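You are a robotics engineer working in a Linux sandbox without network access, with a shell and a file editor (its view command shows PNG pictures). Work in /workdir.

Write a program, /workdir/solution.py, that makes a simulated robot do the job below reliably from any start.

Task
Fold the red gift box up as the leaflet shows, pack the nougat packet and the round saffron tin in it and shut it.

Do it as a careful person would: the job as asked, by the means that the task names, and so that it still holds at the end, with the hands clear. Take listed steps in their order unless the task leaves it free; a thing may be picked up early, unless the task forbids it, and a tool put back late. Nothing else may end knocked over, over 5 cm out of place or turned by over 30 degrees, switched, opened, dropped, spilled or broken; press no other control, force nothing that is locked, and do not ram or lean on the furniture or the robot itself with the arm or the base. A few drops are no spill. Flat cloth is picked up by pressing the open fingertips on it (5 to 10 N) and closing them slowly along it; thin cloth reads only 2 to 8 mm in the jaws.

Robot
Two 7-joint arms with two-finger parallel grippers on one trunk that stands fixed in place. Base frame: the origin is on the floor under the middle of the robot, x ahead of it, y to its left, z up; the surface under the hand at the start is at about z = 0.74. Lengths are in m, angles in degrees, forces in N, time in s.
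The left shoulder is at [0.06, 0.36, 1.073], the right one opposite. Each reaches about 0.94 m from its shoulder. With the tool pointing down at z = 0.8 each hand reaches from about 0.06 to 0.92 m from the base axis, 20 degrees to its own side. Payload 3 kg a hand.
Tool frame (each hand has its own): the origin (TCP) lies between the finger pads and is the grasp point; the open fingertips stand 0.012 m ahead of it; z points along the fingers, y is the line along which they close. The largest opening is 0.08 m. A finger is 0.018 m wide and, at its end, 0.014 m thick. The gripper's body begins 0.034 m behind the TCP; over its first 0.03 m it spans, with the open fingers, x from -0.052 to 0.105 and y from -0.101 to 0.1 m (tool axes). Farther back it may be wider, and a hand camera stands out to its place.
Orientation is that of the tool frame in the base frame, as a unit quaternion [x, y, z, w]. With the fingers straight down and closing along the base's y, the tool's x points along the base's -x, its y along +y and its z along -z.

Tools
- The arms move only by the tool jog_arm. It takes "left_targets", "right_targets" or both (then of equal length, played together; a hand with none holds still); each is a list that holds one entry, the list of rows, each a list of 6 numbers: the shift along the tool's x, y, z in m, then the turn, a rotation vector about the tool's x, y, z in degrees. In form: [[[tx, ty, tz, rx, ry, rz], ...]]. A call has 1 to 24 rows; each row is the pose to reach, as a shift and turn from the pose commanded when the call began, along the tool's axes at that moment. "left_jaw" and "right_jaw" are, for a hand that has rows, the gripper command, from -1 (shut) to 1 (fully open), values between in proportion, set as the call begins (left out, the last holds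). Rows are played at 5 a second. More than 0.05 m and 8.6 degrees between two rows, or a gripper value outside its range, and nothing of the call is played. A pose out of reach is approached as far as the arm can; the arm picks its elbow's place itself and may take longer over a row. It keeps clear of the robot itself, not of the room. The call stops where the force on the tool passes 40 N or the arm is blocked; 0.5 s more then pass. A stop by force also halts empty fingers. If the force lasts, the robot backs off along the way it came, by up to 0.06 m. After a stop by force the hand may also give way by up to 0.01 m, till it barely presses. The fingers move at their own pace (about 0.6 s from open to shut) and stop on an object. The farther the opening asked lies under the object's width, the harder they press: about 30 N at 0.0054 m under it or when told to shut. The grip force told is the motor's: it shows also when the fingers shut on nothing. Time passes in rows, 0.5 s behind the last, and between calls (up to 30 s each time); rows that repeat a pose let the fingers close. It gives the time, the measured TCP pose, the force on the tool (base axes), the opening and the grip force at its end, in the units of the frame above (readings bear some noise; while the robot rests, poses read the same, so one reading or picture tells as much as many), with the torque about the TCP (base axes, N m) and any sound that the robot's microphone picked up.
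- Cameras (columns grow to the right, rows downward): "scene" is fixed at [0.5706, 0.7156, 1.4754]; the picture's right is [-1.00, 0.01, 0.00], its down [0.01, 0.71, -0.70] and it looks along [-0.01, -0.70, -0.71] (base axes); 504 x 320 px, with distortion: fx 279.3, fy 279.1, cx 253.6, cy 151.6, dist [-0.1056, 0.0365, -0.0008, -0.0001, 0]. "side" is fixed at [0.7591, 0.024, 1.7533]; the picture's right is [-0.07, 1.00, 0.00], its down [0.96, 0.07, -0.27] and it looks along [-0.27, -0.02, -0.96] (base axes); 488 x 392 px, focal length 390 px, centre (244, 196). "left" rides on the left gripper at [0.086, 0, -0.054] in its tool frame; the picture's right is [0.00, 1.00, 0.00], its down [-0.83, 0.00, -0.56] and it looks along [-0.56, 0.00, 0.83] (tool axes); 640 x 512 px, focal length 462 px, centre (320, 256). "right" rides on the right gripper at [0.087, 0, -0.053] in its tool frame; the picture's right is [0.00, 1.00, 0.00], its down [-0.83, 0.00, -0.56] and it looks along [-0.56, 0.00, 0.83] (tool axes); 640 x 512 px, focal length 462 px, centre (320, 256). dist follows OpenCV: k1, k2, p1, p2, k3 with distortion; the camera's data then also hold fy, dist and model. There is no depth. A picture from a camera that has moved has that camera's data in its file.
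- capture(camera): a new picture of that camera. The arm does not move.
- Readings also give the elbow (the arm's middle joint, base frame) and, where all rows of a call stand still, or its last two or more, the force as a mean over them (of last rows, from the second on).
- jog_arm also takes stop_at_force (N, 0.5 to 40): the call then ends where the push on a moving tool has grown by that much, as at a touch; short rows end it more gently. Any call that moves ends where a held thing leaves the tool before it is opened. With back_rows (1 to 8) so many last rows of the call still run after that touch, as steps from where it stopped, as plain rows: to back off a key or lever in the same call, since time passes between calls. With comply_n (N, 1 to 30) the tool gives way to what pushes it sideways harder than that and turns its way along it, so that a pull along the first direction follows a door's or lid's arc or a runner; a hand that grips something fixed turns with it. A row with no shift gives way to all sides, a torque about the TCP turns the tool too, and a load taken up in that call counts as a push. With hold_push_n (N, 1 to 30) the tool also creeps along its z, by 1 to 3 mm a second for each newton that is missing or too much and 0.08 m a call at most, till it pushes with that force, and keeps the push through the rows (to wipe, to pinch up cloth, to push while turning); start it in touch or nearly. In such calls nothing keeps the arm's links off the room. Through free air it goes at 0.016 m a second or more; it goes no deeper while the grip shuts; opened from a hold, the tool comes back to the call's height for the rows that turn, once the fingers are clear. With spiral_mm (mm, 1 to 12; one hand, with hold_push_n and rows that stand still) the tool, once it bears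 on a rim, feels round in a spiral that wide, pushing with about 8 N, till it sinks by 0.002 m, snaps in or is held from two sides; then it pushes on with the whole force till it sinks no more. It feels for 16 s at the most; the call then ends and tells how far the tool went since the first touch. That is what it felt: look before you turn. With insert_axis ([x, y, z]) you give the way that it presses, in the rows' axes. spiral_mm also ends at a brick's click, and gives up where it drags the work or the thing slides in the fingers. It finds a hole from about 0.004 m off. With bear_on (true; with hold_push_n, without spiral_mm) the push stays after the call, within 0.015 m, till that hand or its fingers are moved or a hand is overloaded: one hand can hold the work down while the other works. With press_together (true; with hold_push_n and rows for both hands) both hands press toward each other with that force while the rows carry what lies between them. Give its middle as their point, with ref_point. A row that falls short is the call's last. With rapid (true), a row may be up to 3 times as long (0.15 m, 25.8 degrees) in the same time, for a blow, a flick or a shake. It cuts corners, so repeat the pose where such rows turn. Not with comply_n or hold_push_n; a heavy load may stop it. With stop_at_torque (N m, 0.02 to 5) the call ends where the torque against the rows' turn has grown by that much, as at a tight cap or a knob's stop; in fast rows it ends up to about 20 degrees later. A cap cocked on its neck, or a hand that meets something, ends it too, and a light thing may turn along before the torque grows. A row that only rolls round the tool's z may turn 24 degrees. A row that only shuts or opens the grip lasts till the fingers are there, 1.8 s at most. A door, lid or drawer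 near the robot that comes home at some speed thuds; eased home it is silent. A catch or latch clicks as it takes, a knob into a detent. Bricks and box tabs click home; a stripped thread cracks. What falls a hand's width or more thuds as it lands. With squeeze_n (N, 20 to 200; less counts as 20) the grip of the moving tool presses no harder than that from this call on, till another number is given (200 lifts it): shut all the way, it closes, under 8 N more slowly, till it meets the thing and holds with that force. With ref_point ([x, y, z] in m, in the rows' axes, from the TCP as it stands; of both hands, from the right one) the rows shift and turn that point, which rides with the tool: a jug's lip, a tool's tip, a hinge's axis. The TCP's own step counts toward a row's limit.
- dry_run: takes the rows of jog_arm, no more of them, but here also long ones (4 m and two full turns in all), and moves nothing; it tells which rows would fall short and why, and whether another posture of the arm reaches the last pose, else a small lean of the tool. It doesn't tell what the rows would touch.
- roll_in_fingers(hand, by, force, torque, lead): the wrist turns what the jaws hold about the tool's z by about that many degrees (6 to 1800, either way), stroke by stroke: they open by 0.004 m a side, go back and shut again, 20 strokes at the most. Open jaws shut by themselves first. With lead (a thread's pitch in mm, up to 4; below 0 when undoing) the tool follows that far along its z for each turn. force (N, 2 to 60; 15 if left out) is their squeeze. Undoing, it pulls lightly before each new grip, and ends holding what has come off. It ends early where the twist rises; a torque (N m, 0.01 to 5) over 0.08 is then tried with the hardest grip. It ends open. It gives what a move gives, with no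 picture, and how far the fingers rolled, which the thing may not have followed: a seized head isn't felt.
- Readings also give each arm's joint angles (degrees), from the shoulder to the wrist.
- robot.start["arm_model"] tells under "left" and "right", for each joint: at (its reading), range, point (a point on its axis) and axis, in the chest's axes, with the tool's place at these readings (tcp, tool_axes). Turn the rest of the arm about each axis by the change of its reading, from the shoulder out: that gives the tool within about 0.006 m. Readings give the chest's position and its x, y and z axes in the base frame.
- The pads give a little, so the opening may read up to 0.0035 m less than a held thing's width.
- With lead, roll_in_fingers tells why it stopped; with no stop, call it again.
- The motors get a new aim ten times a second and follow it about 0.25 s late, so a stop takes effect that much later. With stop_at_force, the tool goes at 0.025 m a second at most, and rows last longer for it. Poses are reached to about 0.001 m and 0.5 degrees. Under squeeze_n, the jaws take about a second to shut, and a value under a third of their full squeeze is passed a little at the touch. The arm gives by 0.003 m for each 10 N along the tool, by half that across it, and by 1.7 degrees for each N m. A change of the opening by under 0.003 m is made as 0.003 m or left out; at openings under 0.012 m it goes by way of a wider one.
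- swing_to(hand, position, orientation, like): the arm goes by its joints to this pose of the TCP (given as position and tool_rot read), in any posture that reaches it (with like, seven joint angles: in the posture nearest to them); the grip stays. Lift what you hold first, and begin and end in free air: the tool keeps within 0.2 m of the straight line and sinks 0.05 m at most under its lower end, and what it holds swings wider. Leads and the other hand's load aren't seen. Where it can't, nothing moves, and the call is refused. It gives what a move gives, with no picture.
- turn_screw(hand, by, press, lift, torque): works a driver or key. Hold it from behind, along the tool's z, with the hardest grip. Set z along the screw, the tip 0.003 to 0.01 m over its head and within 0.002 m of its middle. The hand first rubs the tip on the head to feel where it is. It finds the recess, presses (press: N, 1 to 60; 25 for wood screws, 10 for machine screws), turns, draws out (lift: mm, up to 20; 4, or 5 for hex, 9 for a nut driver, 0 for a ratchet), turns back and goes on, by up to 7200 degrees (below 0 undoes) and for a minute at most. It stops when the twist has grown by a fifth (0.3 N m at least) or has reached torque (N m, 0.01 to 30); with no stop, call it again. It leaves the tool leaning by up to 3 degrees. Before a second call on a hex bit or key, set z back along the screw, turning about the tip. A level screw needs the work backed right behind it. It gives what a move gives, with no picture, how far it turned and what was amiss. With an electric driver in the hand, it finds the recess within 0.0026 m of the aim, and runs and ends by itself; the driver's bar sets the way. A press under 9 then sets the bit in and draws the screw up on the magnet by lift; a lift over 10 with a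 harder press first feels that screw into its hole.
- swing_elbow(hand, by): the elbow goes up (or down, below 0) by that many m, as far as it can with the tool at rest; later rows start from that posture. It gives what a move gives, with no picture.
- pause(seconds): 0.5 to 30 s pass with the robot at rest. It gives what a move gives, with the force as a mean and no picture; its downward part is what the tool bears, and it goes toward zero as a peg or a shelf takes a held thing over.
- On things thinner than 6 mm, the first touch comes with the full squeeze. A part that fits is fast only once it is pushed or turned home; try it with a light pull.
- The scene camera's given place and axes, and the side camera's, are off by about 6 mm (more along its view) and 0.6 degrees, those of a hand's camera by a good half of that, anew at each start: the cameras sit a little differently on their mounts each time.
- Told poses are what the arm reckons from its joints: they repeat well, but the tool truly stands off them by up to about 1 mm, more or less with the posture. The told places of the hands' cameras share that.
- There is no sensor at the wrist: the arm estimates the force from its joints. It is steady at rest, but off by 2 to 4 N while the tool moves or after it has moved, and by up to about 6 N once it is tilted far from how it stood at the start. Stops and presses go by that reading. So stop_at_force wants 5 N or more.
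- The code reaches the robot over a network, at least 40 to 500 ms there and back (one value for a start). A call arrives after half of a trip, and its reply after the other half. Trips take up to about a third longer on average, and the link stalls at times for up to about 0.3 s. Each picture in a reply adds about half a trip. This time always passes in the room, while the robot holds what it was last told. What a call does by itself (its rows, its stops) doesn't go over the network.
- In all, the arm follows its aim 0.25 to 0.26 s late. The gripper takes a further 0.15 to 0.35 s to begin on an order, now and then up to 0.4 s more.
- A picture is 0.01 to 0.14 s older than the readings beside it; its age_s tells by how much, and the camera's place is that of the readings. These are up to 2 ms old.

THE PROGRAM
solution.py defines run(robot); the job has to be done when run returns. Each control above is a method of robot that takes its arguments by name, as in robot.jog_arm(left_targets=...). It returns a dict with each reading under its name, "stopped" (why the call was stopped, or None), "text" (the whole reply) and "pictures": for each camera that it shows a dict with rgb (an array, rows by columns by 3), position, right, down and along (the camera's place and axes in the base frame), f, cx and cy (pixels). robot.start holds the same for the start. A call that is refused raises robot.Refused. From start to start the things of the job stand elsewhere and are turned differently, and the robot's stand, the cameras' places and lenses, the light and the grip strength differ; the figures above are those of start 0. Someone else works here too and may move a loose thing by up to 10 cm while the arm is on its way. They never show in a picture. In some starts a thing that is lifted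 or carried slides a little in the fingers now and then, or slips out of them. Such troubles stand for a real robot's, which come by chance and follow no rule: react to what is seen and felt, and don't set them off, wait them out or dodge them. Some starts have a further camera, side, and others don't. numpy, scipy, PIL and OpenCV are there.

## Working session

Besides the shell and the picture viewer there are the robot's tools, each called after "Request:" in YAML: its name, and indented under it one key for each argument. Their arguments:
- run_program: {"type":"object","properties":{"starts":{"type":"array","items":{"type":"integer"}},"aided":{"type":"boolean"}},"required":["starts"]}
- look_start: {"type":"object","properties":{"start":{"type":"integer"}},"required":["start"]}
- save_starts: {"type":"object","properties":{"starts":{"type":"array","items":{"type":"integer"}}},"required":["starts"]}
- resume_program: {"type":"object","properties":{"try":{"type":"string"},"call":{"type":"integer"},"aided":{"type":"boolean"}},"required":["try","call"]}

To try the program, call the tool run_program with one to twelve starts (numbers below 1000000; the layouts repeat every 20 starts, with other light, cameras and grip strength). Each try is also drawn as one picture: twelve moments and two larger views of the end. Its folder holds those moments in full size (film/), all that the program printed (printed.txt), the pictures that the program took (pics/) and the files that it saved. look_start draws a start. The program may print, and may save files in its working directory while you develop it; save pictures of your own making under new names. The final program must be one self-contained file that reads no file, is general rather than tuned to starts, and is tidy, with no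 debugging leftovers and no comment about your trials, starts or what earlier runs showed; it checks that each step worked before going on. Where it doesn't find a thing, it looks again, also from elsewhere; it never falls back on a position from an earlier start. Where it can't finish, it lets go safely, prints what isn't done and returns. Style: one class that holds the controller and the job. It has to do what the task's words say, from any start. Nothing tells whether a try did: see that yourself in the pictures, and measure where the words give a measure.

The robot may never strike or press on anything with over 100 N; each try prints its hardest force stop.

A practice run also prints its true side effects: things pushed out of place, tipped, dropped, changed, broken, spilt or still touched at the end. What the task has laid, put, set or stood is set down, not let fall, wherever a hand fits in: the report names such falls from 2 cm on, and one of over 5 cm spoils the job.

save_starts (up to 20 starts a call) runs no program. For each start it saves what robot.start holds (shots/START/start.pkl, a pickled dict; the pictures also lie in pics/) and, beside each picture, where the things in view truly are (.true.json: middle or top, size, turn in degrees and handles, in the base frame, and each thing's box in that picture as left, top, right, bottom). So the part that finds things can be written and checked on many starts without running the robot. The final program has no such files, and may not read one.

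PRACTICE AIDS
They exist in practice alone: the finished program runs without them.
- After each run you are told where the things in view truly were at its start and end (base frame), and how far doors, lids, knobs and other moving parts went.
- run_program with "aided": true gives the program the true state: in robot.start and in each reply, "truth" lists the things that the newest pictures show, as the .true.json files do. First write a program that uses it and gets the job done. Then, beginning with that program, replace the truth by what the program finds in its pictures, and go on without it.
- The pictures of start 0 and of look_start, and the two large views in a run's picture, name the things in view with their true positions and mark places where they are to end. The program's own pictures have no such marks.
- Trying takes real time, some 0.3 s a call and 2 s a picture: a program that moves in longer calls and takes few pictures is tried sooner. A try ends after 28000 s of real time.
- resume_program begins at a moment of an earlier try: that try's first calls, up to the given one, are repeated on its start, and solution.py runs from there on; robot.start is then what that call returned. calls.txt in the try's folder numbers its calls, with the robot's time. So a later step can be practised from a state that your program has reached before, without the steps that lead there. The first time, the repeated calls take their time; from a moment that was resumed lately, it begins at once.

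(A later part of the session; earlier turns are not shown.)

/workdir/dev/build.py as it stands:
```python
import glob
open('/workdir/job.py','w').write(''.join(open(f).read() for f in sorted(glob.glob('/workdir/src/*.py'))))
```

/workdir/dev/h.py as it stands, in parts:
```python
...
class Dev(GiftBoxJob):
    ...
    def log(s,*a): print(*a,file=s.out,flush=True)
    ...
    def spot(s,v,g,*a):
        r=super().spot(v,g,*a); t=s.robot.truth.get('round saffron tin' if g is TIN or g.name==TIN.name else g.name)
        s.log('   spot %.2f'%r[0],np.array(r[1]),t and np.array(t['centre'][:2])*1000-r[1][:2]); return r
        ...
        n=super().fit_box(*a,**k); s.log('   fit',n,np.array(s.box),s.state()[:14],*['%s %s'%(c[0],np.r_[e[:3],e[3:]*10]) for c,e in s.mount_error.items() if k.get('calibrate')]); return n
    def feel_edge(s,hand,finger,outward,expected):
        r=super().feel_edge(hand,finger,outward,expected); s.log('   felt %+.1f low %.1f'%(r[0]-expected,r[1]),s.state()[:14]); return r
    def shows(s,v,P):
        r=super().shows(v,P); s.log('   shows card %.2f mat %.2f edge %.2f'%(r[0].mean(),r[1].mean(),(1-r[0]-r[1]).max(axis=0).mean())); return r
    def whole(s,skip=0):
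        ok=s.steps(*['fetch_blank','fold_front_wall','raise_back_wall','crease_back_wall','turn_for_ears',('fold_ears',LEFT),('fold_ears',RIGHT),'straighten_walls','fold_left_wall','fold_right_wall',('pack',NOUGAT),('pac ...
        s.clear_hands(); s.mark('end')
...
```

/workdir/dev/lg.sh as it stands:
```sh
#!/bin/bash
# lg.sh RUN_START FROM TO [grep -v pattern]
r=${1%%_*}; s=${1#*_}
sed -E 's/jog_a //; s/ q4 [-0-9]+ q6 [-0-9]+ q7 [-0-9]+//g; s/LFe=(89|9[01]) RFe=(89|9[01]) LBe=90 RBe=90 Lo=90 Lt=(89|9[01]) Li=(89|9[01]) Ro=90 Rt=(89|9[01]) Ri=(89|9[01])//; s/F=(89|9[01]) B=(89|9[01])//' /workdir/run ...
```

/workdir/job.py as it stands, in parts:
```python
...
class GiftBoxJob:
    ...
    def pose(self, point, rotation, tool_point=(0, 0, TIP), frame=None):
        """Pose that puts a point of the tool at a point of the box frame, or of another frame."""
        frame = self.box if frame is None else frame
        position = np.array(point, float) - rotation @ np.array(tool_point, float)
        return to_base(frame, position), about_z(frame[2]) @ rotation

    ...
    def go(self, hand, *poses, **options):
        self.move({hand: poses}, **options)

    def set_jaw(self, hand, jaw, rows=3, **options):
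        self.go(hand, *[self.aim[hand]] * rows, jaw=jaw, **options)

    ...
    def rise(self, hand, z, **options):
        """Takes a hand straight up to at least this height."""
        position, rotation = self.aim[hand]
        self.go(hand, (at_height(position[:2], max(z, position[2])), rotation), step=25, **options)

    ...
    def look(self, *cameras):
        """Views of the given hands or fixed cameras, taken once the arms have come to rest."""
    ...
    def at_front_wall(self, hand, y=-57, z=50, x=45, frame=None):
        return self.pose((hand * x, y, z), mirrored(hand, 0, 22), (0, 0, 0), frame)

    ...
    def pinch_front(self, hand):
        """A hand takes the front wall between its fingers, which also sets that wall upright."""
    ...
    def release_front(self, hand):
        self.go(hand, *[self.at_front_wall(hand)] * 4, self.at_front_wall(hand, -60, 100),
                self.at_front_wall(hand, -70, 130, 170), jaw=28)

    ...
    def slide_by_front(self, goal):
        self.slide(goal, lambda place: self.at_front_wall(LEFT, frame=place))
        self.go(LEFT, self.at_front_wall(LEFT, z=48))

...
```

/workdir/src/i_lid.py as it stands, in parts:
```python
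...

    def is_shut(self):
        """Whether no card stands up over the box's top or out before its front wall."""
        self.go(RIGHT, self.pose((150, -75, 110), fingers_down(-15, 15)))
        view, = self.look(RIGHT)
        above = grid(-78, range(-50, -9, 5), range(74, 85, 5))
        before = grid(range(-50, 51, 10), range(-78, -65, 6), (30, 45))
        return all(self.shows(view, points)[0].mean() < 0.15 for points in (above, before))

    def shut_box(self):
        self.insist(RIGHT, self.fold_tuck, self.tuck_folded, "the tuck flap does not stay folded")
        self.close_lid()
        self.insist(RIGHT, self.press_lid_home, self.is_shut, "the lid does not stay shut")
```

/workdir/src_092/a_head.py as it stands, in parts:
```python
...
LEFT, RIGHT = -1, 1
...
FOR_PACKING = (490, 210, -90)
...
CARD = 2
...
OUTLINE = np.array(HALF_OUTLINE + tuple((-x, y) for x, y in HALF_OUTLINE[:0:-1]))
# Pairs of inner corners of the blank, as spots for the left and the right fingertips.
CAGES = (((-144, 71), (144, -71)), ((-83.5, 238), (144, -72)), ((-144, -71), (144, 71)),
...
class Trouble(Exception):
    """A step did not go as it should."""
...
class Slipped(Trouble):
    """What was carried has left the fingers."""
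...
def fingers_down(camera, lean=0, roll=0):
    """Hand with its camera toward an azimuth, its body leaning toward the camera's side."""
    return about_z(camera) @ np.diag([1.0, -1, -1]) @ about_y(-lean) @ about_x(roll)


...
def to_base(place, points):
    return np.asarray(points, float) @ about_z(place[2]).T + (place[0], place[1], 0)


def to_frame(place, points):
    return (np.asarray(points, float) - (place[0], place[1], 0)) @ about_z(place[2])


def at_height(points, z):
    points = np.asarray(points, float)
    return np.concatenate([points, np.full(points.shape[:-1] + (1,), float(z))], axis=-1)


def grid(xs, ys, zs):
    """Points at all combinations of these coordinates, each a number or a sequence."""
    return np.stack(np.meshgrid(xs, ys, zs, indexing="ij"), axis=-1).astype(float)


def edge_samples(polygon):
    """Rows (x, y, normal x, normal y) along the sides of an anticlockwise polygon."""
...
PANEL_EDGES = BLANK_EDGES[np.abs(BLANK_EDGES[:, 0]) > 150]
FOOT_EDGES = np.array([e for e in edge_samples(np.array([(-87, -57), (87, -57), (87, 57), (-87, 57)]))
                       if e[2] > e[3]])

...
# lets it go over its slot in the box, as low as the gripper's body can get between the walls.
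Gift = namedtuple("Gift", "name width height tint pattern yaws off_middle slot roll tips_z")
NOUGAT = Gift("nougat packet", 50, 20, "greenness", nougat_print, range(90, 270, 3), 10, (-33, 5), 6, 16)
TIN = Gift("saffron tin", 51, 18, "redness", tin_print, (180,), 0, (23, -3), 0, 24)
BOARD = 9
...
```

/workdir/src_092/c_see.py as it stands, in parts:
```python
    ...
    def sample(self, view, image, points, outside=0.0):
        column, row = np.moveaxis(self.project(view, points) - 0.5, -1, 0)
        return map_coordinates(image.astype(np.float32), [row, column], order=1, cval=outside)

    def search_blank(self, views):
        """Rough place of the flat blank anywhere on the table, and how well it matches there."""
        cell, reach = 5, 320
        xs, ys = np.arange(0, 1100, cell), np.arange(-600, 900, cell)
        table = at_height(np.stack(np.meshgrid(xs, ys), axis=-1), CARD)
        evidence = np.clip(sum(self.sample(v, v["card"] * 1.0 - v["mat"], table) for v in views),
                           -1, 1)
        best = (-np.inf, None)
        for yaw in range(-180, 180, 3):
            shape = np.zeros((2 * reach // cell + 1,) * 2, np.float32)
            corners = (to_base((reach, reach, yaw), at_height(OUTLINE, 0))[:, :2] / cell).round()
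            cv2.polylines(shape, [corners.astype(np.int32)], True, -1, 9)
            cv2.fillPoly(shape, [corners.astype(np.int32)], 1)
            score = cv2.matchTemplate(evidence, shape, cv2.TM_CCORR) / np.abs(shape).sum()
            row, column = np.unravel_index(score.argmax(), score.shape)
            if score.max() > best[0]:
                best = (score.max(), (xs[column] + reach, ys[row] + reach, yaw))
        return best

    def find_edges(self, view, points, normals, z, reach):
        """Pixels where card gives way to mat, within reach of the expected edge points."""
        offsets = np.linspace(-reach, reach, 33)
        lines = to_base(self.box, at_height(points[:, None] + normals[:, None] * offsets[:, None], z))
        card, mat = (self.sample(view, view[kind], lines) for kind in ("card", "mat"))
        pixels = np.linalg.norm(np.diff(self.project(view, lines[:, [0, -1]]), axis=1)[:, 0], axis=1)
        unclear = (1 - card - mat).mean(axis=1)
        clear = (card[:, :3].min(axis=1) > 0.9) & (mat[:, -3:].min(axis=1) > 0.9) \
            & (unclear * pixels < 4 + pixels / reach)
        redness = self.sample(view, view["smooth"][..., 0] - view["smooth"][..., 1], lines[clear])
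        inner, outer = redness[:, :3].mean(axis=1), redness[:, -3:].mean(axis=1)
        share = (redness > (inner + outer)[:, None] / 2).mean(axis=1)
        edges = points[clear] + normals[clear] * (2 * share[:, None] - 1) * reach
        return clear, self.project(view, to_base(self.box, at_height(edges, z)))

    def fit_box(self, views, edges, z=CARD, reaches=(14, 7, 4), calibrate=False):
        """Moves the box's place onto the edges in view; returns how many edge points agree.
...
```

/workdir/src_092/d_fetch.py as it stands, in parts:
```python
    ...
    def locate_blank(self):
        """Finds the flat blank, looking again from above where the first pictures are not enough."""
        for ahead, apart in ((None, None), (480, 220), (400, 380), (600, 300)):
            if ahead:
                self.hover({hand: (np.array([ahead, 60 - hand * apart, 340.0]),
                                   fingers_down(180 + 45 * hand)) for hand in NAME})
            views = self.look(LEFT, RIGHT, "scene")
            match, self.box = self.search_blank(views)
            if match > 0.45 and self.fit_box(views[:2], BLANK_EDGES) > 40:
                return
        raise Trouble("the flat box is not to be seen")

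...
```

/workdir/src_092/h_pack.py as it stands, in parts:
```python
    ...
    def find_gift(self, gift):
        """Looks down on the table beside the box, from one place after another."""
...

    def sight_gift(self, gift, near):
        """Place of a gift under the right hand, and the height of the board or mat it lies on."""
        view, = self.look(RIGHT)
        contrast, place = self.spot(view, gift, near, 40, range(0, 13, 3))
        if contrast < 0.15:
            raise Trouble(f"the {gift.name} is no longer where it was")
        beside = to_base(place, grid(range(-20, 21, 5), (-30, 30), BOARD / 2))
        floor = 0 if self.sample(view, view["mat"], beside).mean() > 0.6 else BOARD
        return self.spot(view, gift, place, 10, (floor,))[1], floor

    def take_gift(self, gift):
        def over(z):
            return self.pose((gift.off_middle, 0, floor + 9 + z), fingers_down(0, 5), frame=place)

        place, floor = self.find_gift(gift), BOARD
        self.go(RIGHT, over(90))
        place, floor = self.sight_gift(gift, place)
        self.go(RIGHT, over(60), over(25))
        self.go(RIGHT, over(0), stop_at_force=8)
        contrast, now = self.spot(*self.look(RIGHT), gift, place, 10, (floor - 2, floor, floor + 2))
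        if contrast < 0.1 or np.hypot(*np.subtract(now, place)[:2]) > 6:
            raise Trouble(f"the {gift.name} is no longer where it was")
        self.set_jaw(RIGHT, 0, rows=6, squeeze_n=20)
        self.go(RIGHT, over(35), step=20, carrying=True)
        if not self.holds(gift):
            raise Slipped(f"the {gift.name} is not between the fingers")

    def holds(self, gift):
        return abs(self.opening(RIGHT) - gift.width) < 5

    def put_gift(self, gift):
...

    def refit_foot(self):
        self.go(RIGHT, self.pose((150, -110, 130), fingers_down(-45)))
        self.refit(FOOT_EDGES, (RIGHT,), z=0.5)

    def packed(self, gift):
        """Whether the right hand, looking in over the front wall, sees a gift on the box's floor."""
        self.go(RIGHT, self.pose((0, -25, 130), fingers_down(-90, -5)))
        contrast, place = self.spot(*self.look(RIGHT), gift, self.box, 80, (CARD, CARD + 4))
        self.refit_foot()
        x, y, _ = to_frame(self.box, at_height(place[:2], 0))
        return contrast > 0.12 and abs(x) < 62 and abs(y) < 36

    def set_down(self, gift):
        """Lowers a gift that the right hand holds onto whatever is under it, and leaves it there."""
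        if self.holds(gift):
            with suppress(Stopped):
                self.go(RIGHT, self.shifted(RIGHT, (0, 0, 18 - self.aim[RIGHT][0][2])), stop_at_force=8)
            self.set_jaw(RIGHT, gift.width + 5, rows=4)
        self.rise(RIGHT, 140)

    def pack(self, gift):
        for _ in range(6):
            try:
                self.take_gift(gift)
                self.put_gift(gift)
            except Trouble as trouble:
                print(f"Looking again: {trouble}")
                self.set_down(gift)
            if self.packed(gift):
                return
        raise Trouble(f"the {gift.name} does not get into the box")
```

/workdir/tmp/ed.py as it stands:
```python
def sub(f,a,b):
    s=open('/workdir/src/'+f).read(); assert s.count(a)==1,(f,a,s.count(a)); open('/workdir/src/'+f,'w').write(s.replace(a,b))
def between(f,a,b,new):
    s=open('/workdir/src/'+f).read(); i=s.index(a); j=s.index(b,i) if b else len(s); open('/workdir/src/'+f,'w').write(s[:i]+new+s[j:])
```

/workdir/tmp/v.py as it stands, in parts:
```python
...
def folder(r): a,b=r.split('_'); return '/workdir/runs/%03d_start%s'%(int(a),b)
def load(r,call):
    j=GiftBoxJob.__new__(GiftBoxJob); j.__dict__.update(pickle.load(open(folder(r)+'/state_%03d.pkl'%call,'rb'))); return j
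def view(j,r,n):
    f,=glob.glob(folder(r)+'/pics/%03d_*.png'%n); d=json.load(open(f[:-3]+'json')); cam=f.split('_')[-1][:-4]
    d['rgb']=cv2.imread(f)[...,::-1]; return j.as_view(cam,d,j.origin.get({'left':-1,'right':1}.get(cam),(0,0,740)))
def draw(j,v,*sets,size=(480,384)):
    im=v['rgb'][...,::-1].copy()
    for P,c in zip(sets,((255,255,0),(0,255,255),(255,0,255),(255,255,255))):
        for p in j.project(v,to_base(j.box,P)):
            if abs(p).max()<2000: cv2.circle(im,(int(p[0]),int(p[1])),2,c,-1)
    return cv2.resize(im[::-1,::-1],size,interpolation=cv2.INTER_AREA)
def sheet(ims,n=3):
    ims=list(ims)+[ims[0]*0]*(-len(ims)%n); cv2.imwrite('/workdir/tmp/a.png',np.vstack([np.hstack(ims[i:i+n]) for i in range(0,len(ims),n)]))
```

```bash
cd /workdir; for s in 16 4 1 11; do echo s$s; W=200 dev/lg.sh 92_$s 300 600 | grep -E "refit:417 right|spot" | tail -n +2 | sed -E 's/F=.*//' | awk '!seen[$2]++ || n++<8' | head -18; done
```

```text
s16
#391 find_gift:915 right spot 0.18 [544.1 -197.4 192. ] [-1.1 -1.6]
#394 sight_gift:922 right spot 0.32 [546.5 -196.4 192. ] [-3.5 -2.6] spot 0.29 [542.5 -197.6 192. ] [0.5 -1.4]
#398 take_gift:939 right spot 0.11 [542. -198.8 192. ] [1. -0.2]
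#407 packed:970 right spot 0.27 [494.4 242.4 180. ] [0.6 -1.4]
#410 refit:417 right fit 49 [487.5 213.9 -91.3] [+1 -0 +0] 
#413 find_gift:915 right spot 0.23 [572.8 -291.2 180. ] [-0.8 -0.8]
#416 sight_gift:922 right spot 0.46 [574.5 -289.5 180. ] [-2.5 -2.5] spot 0.41 [572.6 -290. 180. ] [-0.6 -2. ]
#420 take_gift:939 right spot 0.12 [573.5 -289.8 180. ] [-1.5 -2.2]
#430 packed:970 right spot 0.50 [483.5 191. 180. ] [0.5 -2. ]
#433 refit:417 right fit 51 [487.2 214. -91.3] [+1 -0 +0] 
s4
#311 sight_gift:922 right spot 0.29 [626.3 -382.6 192. ] [-3.3 -4.4] spot 0.24 [620.9 -383.8 192. ] [2.1 -3.2]
#315 take_gift:939 right spot 0.08 [618.3 -385. 192. ] [4.7 -2. ]
#319 packed:970 right spot 0.06 [446.1 189.9 90. ] [176.9 -576.9]
#322 refit:417 right fit 60 [487.8 209.5 -89.8] [+0 +2 -0] 
#325 find_gift:915 right spot 0.17 [621.8 -382.9 192. ] [1.2 -4.1]
#328 sight_gift:922 right spot 0.29 [625.6 -381.9 192. ] [-2.6 -5.1] spot 0.23 [620.2 -383.1 192. ] [2.8 -3.9]
#332 take_gift:939 right spot 0.08 [618.3 -385. 192. ] [4.7 -2. ]
#336 packed:970 right spot 0.06 [445.3 189.4 90. ] [177.7 -576.4]
#339 refit:417 right fit 60 [487.4 209.3 -89.7] [+0 +3 -0] 
#342 find_gift:915 right spot 0.17 [621.1 -382.9 192. ] [1.9 -4.1]
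#345 sight_gift:922 right spot 0.29 [624.2 -381.9 192. ] [-1.2 -5.1] spot 0.23 [619.5 -383.1 192. ] [3.5 -3.9]
#349 take_gift:939 right spot 0.08 [617.6 -384.3 192. ] [5.4 -2.7]
#353 packed:970 right spot 0.06 [444.9 189.9 90. ] [178.1 -576.9]
s1
#342 sight_gift:922 right spot 0.33 [555.6 21.3 210. ] [-1.6 -4.3] spot 0.25 [551.6 19.4 213. ] [2.4 -2.4]
#346 take_gift:939 right spot 0.09 [551.8 14.7 213. ] [2.2 2.3]
#350 packed:970 right spot 0.03 [420.9 248.7 96. ] [133.1 -231.7]
#353 refit:417 right fit 0 [490. 210. -90.] [-81 -34 +7] F
#356 find_gift:915 right spot 0.24 [551.1 16.8 210. ] [2.9 0.2]
#359 sight_gift:922 right spot 0.31 [554.9 21.3 210. ] [-0.9 -4.3] spot 0.24 [551.6 20.1 210. ] [2.4 -3.1]
#363 take_gift:939 right spot 0.09 [551.8 16.1 213. ] [2.2 0.9]
#367 packed:970 right spot 0.03 [420.2 248.7 96. ] [133.8 -231.7]
#370 refit:417 right fit 0 [490. 210. -90.] [-81 -34 +6] F
#373 find_gift:915 right spot 0.24 [551.1 16.8 210. ] [2.9 0.2]
#376 sight_gift:922 right spot 0.31 [554.9 21.3 210. ] [-0.9 -4.3] spot 0.24 [551.6 20.1 210. ] [2.4 -3.1]
#380 take_gift:939 right spot 0.09 [551.1 16.1 213. ] [2.9 0.9]
#384 packed:970 right spot 0.03 [420.2 252.9 96. ] [133.8 -235.9]
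s11
#371 find_gift:915 right spot 0.26 [374.7 -193.9 195. ] [0.3 -3.1]
#374 sight_gift:922 right spot 0.30 [375.7 -193.6 195. ] [-0.7 -3.4] spot 0.26 [372.4 -194.8 195. ] [2.6 -2.2]
#378 take_gift:939 right spot 0.11 [371.9 -196. 195. ] [3.1 -1. ]
#387 packed:970 right spot 0.25 [494.4 243.1 180. ] [3.6 -2.1]
#390 refit:417 right fit 49 [487.4 211.6 -89.8] [+3 +3 -0] 
#393 find_gift:915 right spot 0.17 [406.2 -285.6 180. ] [0.8 -3.4]
#396 sight_gift:922 right spot 0.46 [407.2 -285.3 180. ] [-0.2 -3.7] spot 0.27 [405.3 -285.8 180. ] [1.7 -3.2]
#400 take_gift:939 right spot 0.09 [399.2 -285.6 180. ] [7.8 -3.4]
#404 packed:970 right spot 0.11 [463.1 212.5 180. ] [-56.1 -501.5]
#407 refit:417 right fit 58 [487.5 211.6 -89.8] [+3 +2 -0] 
#410 find_gift:915 right spot 0.17 [406.2 -285.6 180. ] [0.8 -3.4]
#413 sight_gift:922 right spot 0.44 [407.2 -286. 180. ] [-0.2 -3. ] spot 0.26 [405.3 -285.8 180. ] [1.7 -3.2]
#417 take_gift:939 right spot 0.08 [397.1 -286.3 180. ] [9.9 -2.7]
```

```bash
cd /workdir; PYTHONPATH=tmp python - <<'E'
from ed import *
between('c_see.py','    def search_blank','    def find_edges','''    def search(self, views, outline, border, yaws):
        """How well card fills an outline on the table with mat along its border, and where best."""
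        def cells(points, yaw):
            return (to_base((reach, reach, yaw), at_height(points, 0))[:, :2] / cell).round().astype(np.int32)

        cell, reach = 5, 320
        xs, ys = np.arange(0, 1100, cell), np.arange(-600, 900, cell)
        table = at_height(np.stack(np.meshgrid(xs, ys), axis=-1), CARD)
        evidence = np.clip(sum(self.sample(v, v["card"] * 1.0 - v["mat"], table) for v in views), -1, 1)
        best = (-np.inf, None)
        for yaw in yaws:
            shape = np.zeros((2 * reach // cell + 1,) * 2, np.float32)
            cv2.polylines(shape, [cells(border, yaw)], False, -1, 9)
            cv2.fillPoly(shape, [cells(outline, yaw)], 1)
            score = cv2.matchTemplate(evidence, shape, cv2.TM_CCORR) / np.abs(shape).sum()
            row, column = np.unravel_index(score.argmax(), score.shape)
            if score.max() > best[0]:
                best = (score.max(), (xs[column] + reach, ys[row] + reach, yaw))
        return best

''')
sub('d_fetch.py','self.search_blank(views)','self.search(views, OUTLINE, [*OUTLINE, OUTLINE[0]], range(-180, 180, 3))')
sub('a_head.py','''FOOT_EDGES = np.array([e for e in edge_samples(np.array([(-87, -57), (87, -57), (87, 57), (-87, 57)]))
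                       if e[2] > e[3]])''','''FOOT_EDGES = np.array([e for e in edge_samples(FOOT) if e[2] > e[3]])''')
sub('a_head.py','''# Pairs of inner corners''','''FOOT = np.array([(-87, -57), (87, -57), (87, 57), (-87, 57)])
# Pairs of inner corners''')
E
python dev/build.py; cat > tmp/t.py <<'E'
from v import *
import re,time
def pics(r,pat):
    caps=[l for l in open(folder(r)+'/log.txt') if re.match(r'#\d+ captu',l)]
    fs=sorted(f for f in glob.glob(folder(r)+'/pics/*.png') if '/000_' not in f)
    assert len(caps)==len(fs),(len(caps),len(fs))
    return [(int(c.split()[0][1:]),int(f.split('/')[-1][:3])) for c,f in zip(caps,fs) if re.search(pat,c)]
if __name__=='__main__':
  for r,c in (('92_16',388),('92_4',305),('92_1',336),('92_11',368)):
    for call,n in [p for p in pics(r,'refit') if p[0]>c][:2]:
        j=load(r,c); v=view(j,r,n); t=time.time()
        m,j.box=j.search([v],FOOT,FOOT[:3],np.arange(-120,-59,3)); b=j.box
        k=j.fit_box([v],FOOT_EDGES,0.5)
        print(r,call,'%.2f'%m,b,k,np.array(j.box),'%.1f'%(time.time()-t))
E
cp tmp/t.py tmp/p.py; cd tmp; python t.py
```

```text
92_16 410 0.52 (np.int64(485), np.int64(215), np.int64(-90)) 48 [487.54 213.95 -91.29] 0.1
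92_16 433 0.58 (np.int64(485), np.int64(215), np.int64(-90)) 50 [487.29 214.02 -91.28] 0.1
92_4 322 0.85 (np.int64(485), np.int64(210), np.int64(-90)) 59 [487.88 209.53 -89.77] 0.1
92_4 339 0.86 (np.int64(485), np.int64(210), np.int64(-90)) 59 [487.45 209.33 -89.72] 0.1
92_1 353 0.60 (np.int64(460), np.int64(290), np.int64(-84)) 42 [456.03 292.33 -83.57] 0.1
92_1 370 0.60 (np.int64(460), np.int64(290), np.int64(-84)) 40 [456.02 292.25 -83.62] 0.1
92_11 390 0.54 (np.int64(480), np.int64(205), np.int64(-78)) 46 [487.39 211.66 -89.81] 0.1
92_11 407 0.62 (np.int64(485), np.int64(210), np.int64(-90)) 57 [487.54 211.64 -89.83] 0.1
```

```bash
cd /workdir/tmp; cat > t.py <<'E'
from p import *
ims=[]
for r,c in (('92_16',388),('92_11',368),('92_1',336)):
    call,n=[p for p in pics(r,'refit') if p[0]>c][0]
    j=load(r,c); v=view(j,r,n)
    ims.append(draw(j,v,at_height(FOOT_EDGES[:,:2],0)))
    w=dict(v,rgb=np.dstack([v['card']*255,v['mat']*255,v['mat']*0]).astype(np.uint8)); ims.append(draw(j,w))
sheet(ims[::2]+ims[1::2],3)
E
python t.py
```

```text
(no output)
```

View /workdir/tmp/a.png

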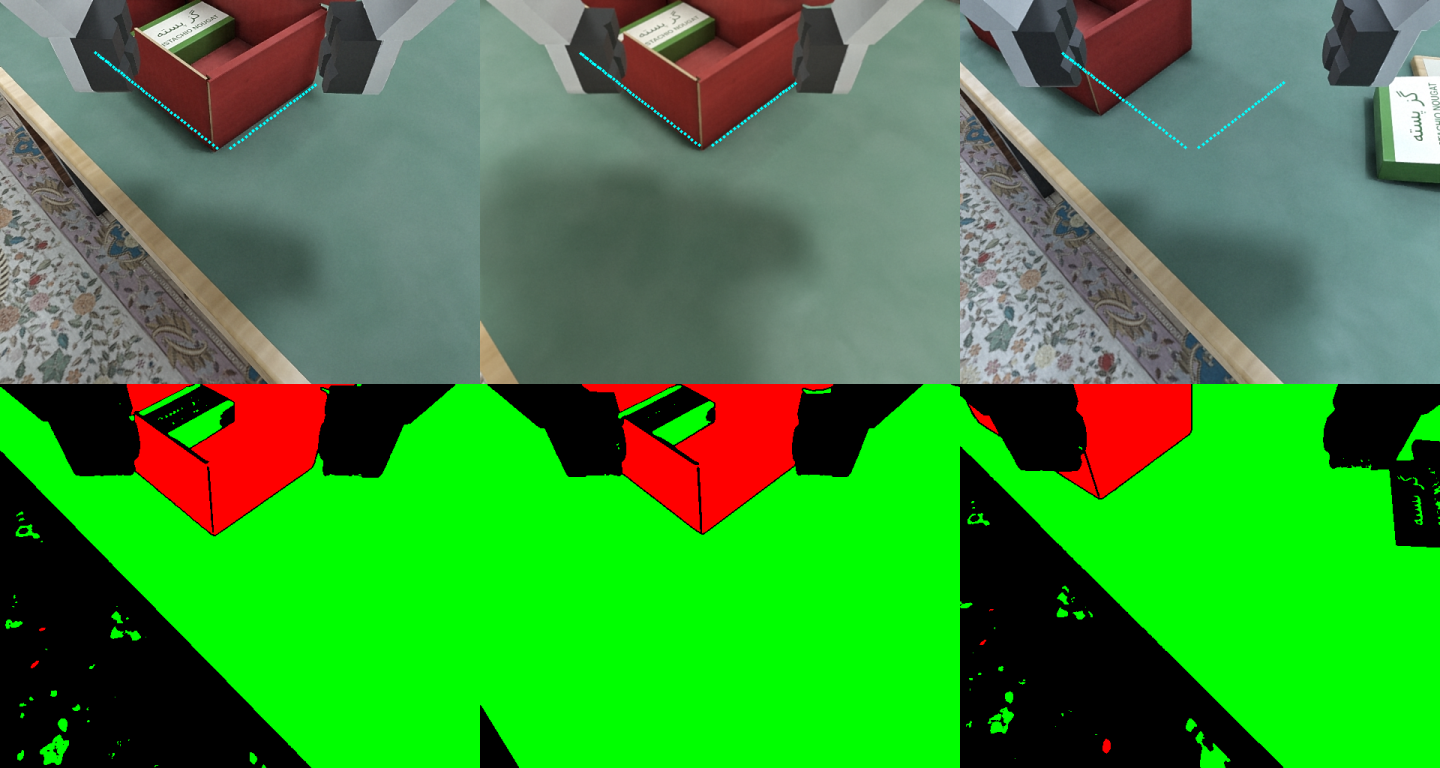

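```bash
cd /workdir; PYTHONPATH=tmp python - <<'E'
from ed import *
sub('a_head.py','''FOOT = np.array([(-87, -57), (87, -57), (87, 57), (-87, 57)])
''','''# A strip along the foot of the finished box, at its front and right.
FOOT = np.array([(-87, -57), (87, -57), (87, 57), (67, 57), (67, -37), (-87, -37)])
''')
sub('a_head.py','''"name width height tint pattern yaws off_middle slot roll tips_z")
NOUGAT = Gift("nougat packet", 50, 20, "greenness", nougat_print, range(90, 270, 3), 10, (-33, 5), 6, 16)
TIN = Gift("saffron tin", 51, 18, "redness", tin_print, (180,), 0, (23, -3), 0, 24)''','''"name width height tint pattern contrast yaws off_middle slot roll tips_z")
NOUGAT = Gift("nougat packet", 50, 20, "greenness", nougat_print, 0.14, range(90, 270, 3), 10, (-33, 5), 6, 16)
TIN = Gift("saffron tin", 51, 18, "redness", tin_print, 0.22, (180,), 0, (23, -3), 0, 24)''')
between('h_pack.py','    def sight_gift','    def holds(','''    def sight_gift(self, gift, near):
        """Place of a gift under the right hand, and the height of the board or mat it lies on."""
        view, = self.look(RIGHT)
        contrast, place = self.spot(view, gift, near, 40, np.arange(0, 13, 1.5))
        if contrast < gift.contrast:
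            raise Trouble(f"the {gift.name} is no longer where it was")
        beside = to_base(place, grid(range(-20, 21, 5), (-30, 30), BOARD / 2))
        floor = 0 if self.sample(view, view["mat"], beside).mean() > 0.6 else BOARD
        return self.spot(view, gift, place, 10, (floor,))[1], floor

    def take_gift(self, gift):
        def over(z):
            return self.pose((gift.off_middle, 0, floor + 9 + z), fingers_down(0, 5), frame=place)

        place, floor = self.find_gift(gift), BOARD
        self.go(RIGHT, over(150), over(90))
        place, floor = self.sight_gift(gift, place)
        self.go(RIGHT, over(60), over(32))
        place, floor = self.sight_gift(gift, place)
        self.go(RIGHT, over(28))
        self.go(RIGHT, over(0), stop_at_force=8)
        self.set_jaw(RIGHT, 0, rows=6, squeeze_n=20)
        self.go(RIGHT, over(35), step=20, carrying=True)
        if not self.holds(gift):
            raise Slipped(f"the {gift.name} is not between the fingers")

''')
between('h_pack.py','    def refit_foot','    def set_down','''    def locate_box(self):
        """Finds the folded box by its foot, looking again from higher up where that is needed."""
        known = self.box
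        for corner in ((105, -85, 135), (140, -100, 260)):
            self.go(RIGHT, self.pose(corner, fingers_down(-45), frame=known))
            views = self.look(RIGHT)
            match, self.box = self.search(views, FOOT, FOOT[:3], known[2] + np.arange(-45, 46, 3))
            if match > 0.5 and self.fit_box(views, FOOT_EDGES, 0.5) > 25:
                return
        raise Trouble("the box is not to be seen")

    def packed(self, gift):
        """Whether the right hand, looking in over the front wall, sees a gift on the box's floor."""
        self.go(RIGHT, self.pose((0, -25, 130), fingers_down(-90, -5)))
        contrast, place = self.spot(*self.look(RIGHT), gift, self.box, 80, np.arange(CARD, 9, 1.5))
        x, y, _ = to_frame(self.box, at_height(place[:2], 0))
        return contrast > gift.contrast and abs(x) < 62 and abs(y) < 36

''')
between('h_pack.py','    def pack(',None,'''    def pack(self, gift):
        for _ in range(6):
            try:
                self.take_gift(gift)
                self.put_gift(gift)
            except Trouble as trouble:
                print(f"Looking again: {trouble}")
                self.set_down(gift)
            self.locate_box()
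            self.return_box()
            if self.packed(gift):
                return
        raise Trouble(f"the {gift.name} does not get into the box")

''')
sub('h_pack.py','''    def packed(self''','''    def return_box(self):
        """Slides the box back to its place for packing if it has been pushed away from there."""
        off = np.subtract(self.box, FOR_PACKING)
        if np.hypot(*off[:2]) > 20 or abs(off[2]) > 8:
            self.go(RIGHT, self.pose((200, -60, 200), fingers_down(-90)))
            self.rise(LEFT, 270)
            self.go(LEFT, self.at_front_wall(LEFT, -70, 270, 170))
            self.pinch_front(LEFT)
            self.slide_by_front(FOR_PACKING)
            self.release_front(LEFT)

    def packed(self''')
sub('h_pack.py','self.rise(RIGHT, 140)','self.rise(RIGHT, 190)')
between('i_lid.py','    def is_shut','    def shut_box','''    def is_shut(self):
        """Whether no card stands up over the box's top or out before its front wall."""
        self.rise(RIGHT, 200)
        self.locate_box()
        self.go(RIGHT, self.pose((120, -75, 180), fingers_down(0, 15)))
        view, = self.look(RIGHT)
        above = grid(-78, range(-50, -9, 5), range(74, 85, 5))
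        before = grid(range(-50, 51, 10), range(-71, -64, 3), (15, 25))
        return all(self.shows(view, points)[0].mean() < 0.15 for points in (above, before))

''')
s=open('dev/h.py').read()
s=s.replace('''    def feel_edge''','''    def search(s,*a):
        r=super().search(*a); s.log('   match %.2f'%r[0]); return r
    def feel_edge''')
open('dev/h.py','w').write(s)
E
python dev/build.py; cat > solution.py <<'E'
import sys; sys.path.insert(0,"/workdir")
from dev.h import *
def run(robot):
    Dev(robot).whole()
E
cd tmp; python t.py; sed -i 's/^import re,time/import re,time/' p.py; python p.py
```

```text
92_16 410 0.54 (np.int64(485), np.int64(215), np.int64(-90)) 48 [487.54 213.95 -91.29] 0.1
92_16 433 0.56 (np.int64(485), np.int64(215), np.int64(-90)) 50 [487.29 214.02 -91.28] 0.1
92_4 322 0.64 (np.int64(485), np.int64(210), np.int64(-90)) 59 [487.88 209.53 -89.77] 0.1
92_4 339 0.66 (np.int64(485), np.int64(210), np.int64(-90)) 59 [487.45 209.33 -89.72] 0.1
92_1 353 0.58 (np.int64(455), np.int64(290), np.int64(-81)) 42 [455.98 292.32 -83.57] 0.1
92_1 370 0.57 (np.int64(460), np.int64(290), np.int64(-84)) 40 [456.02 292.25 -83.62] 0.1
92_11 390 0.56 (np.int64(485), np.int64(210), np.int64(-90)) 46 [487.41 211.69 -89.87] 0.1
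92_11 407 0.65 (np.int64(485), np.int64(210), np.int64(-90)) 57 [487.54 211.64 -89.83] 0.1
```

```bash
cd /workdir; PYTHONPATH=tmp python - <<'E'
from ed import *
sub('i_lid.py','self.pose((120, -75, 180), fingers_down(0, 15)))','self.pose((120, -75, 180), fingers_down(0, 15)), jaw=80)')
E
python dev/build.py
```

```text
(no output)
```

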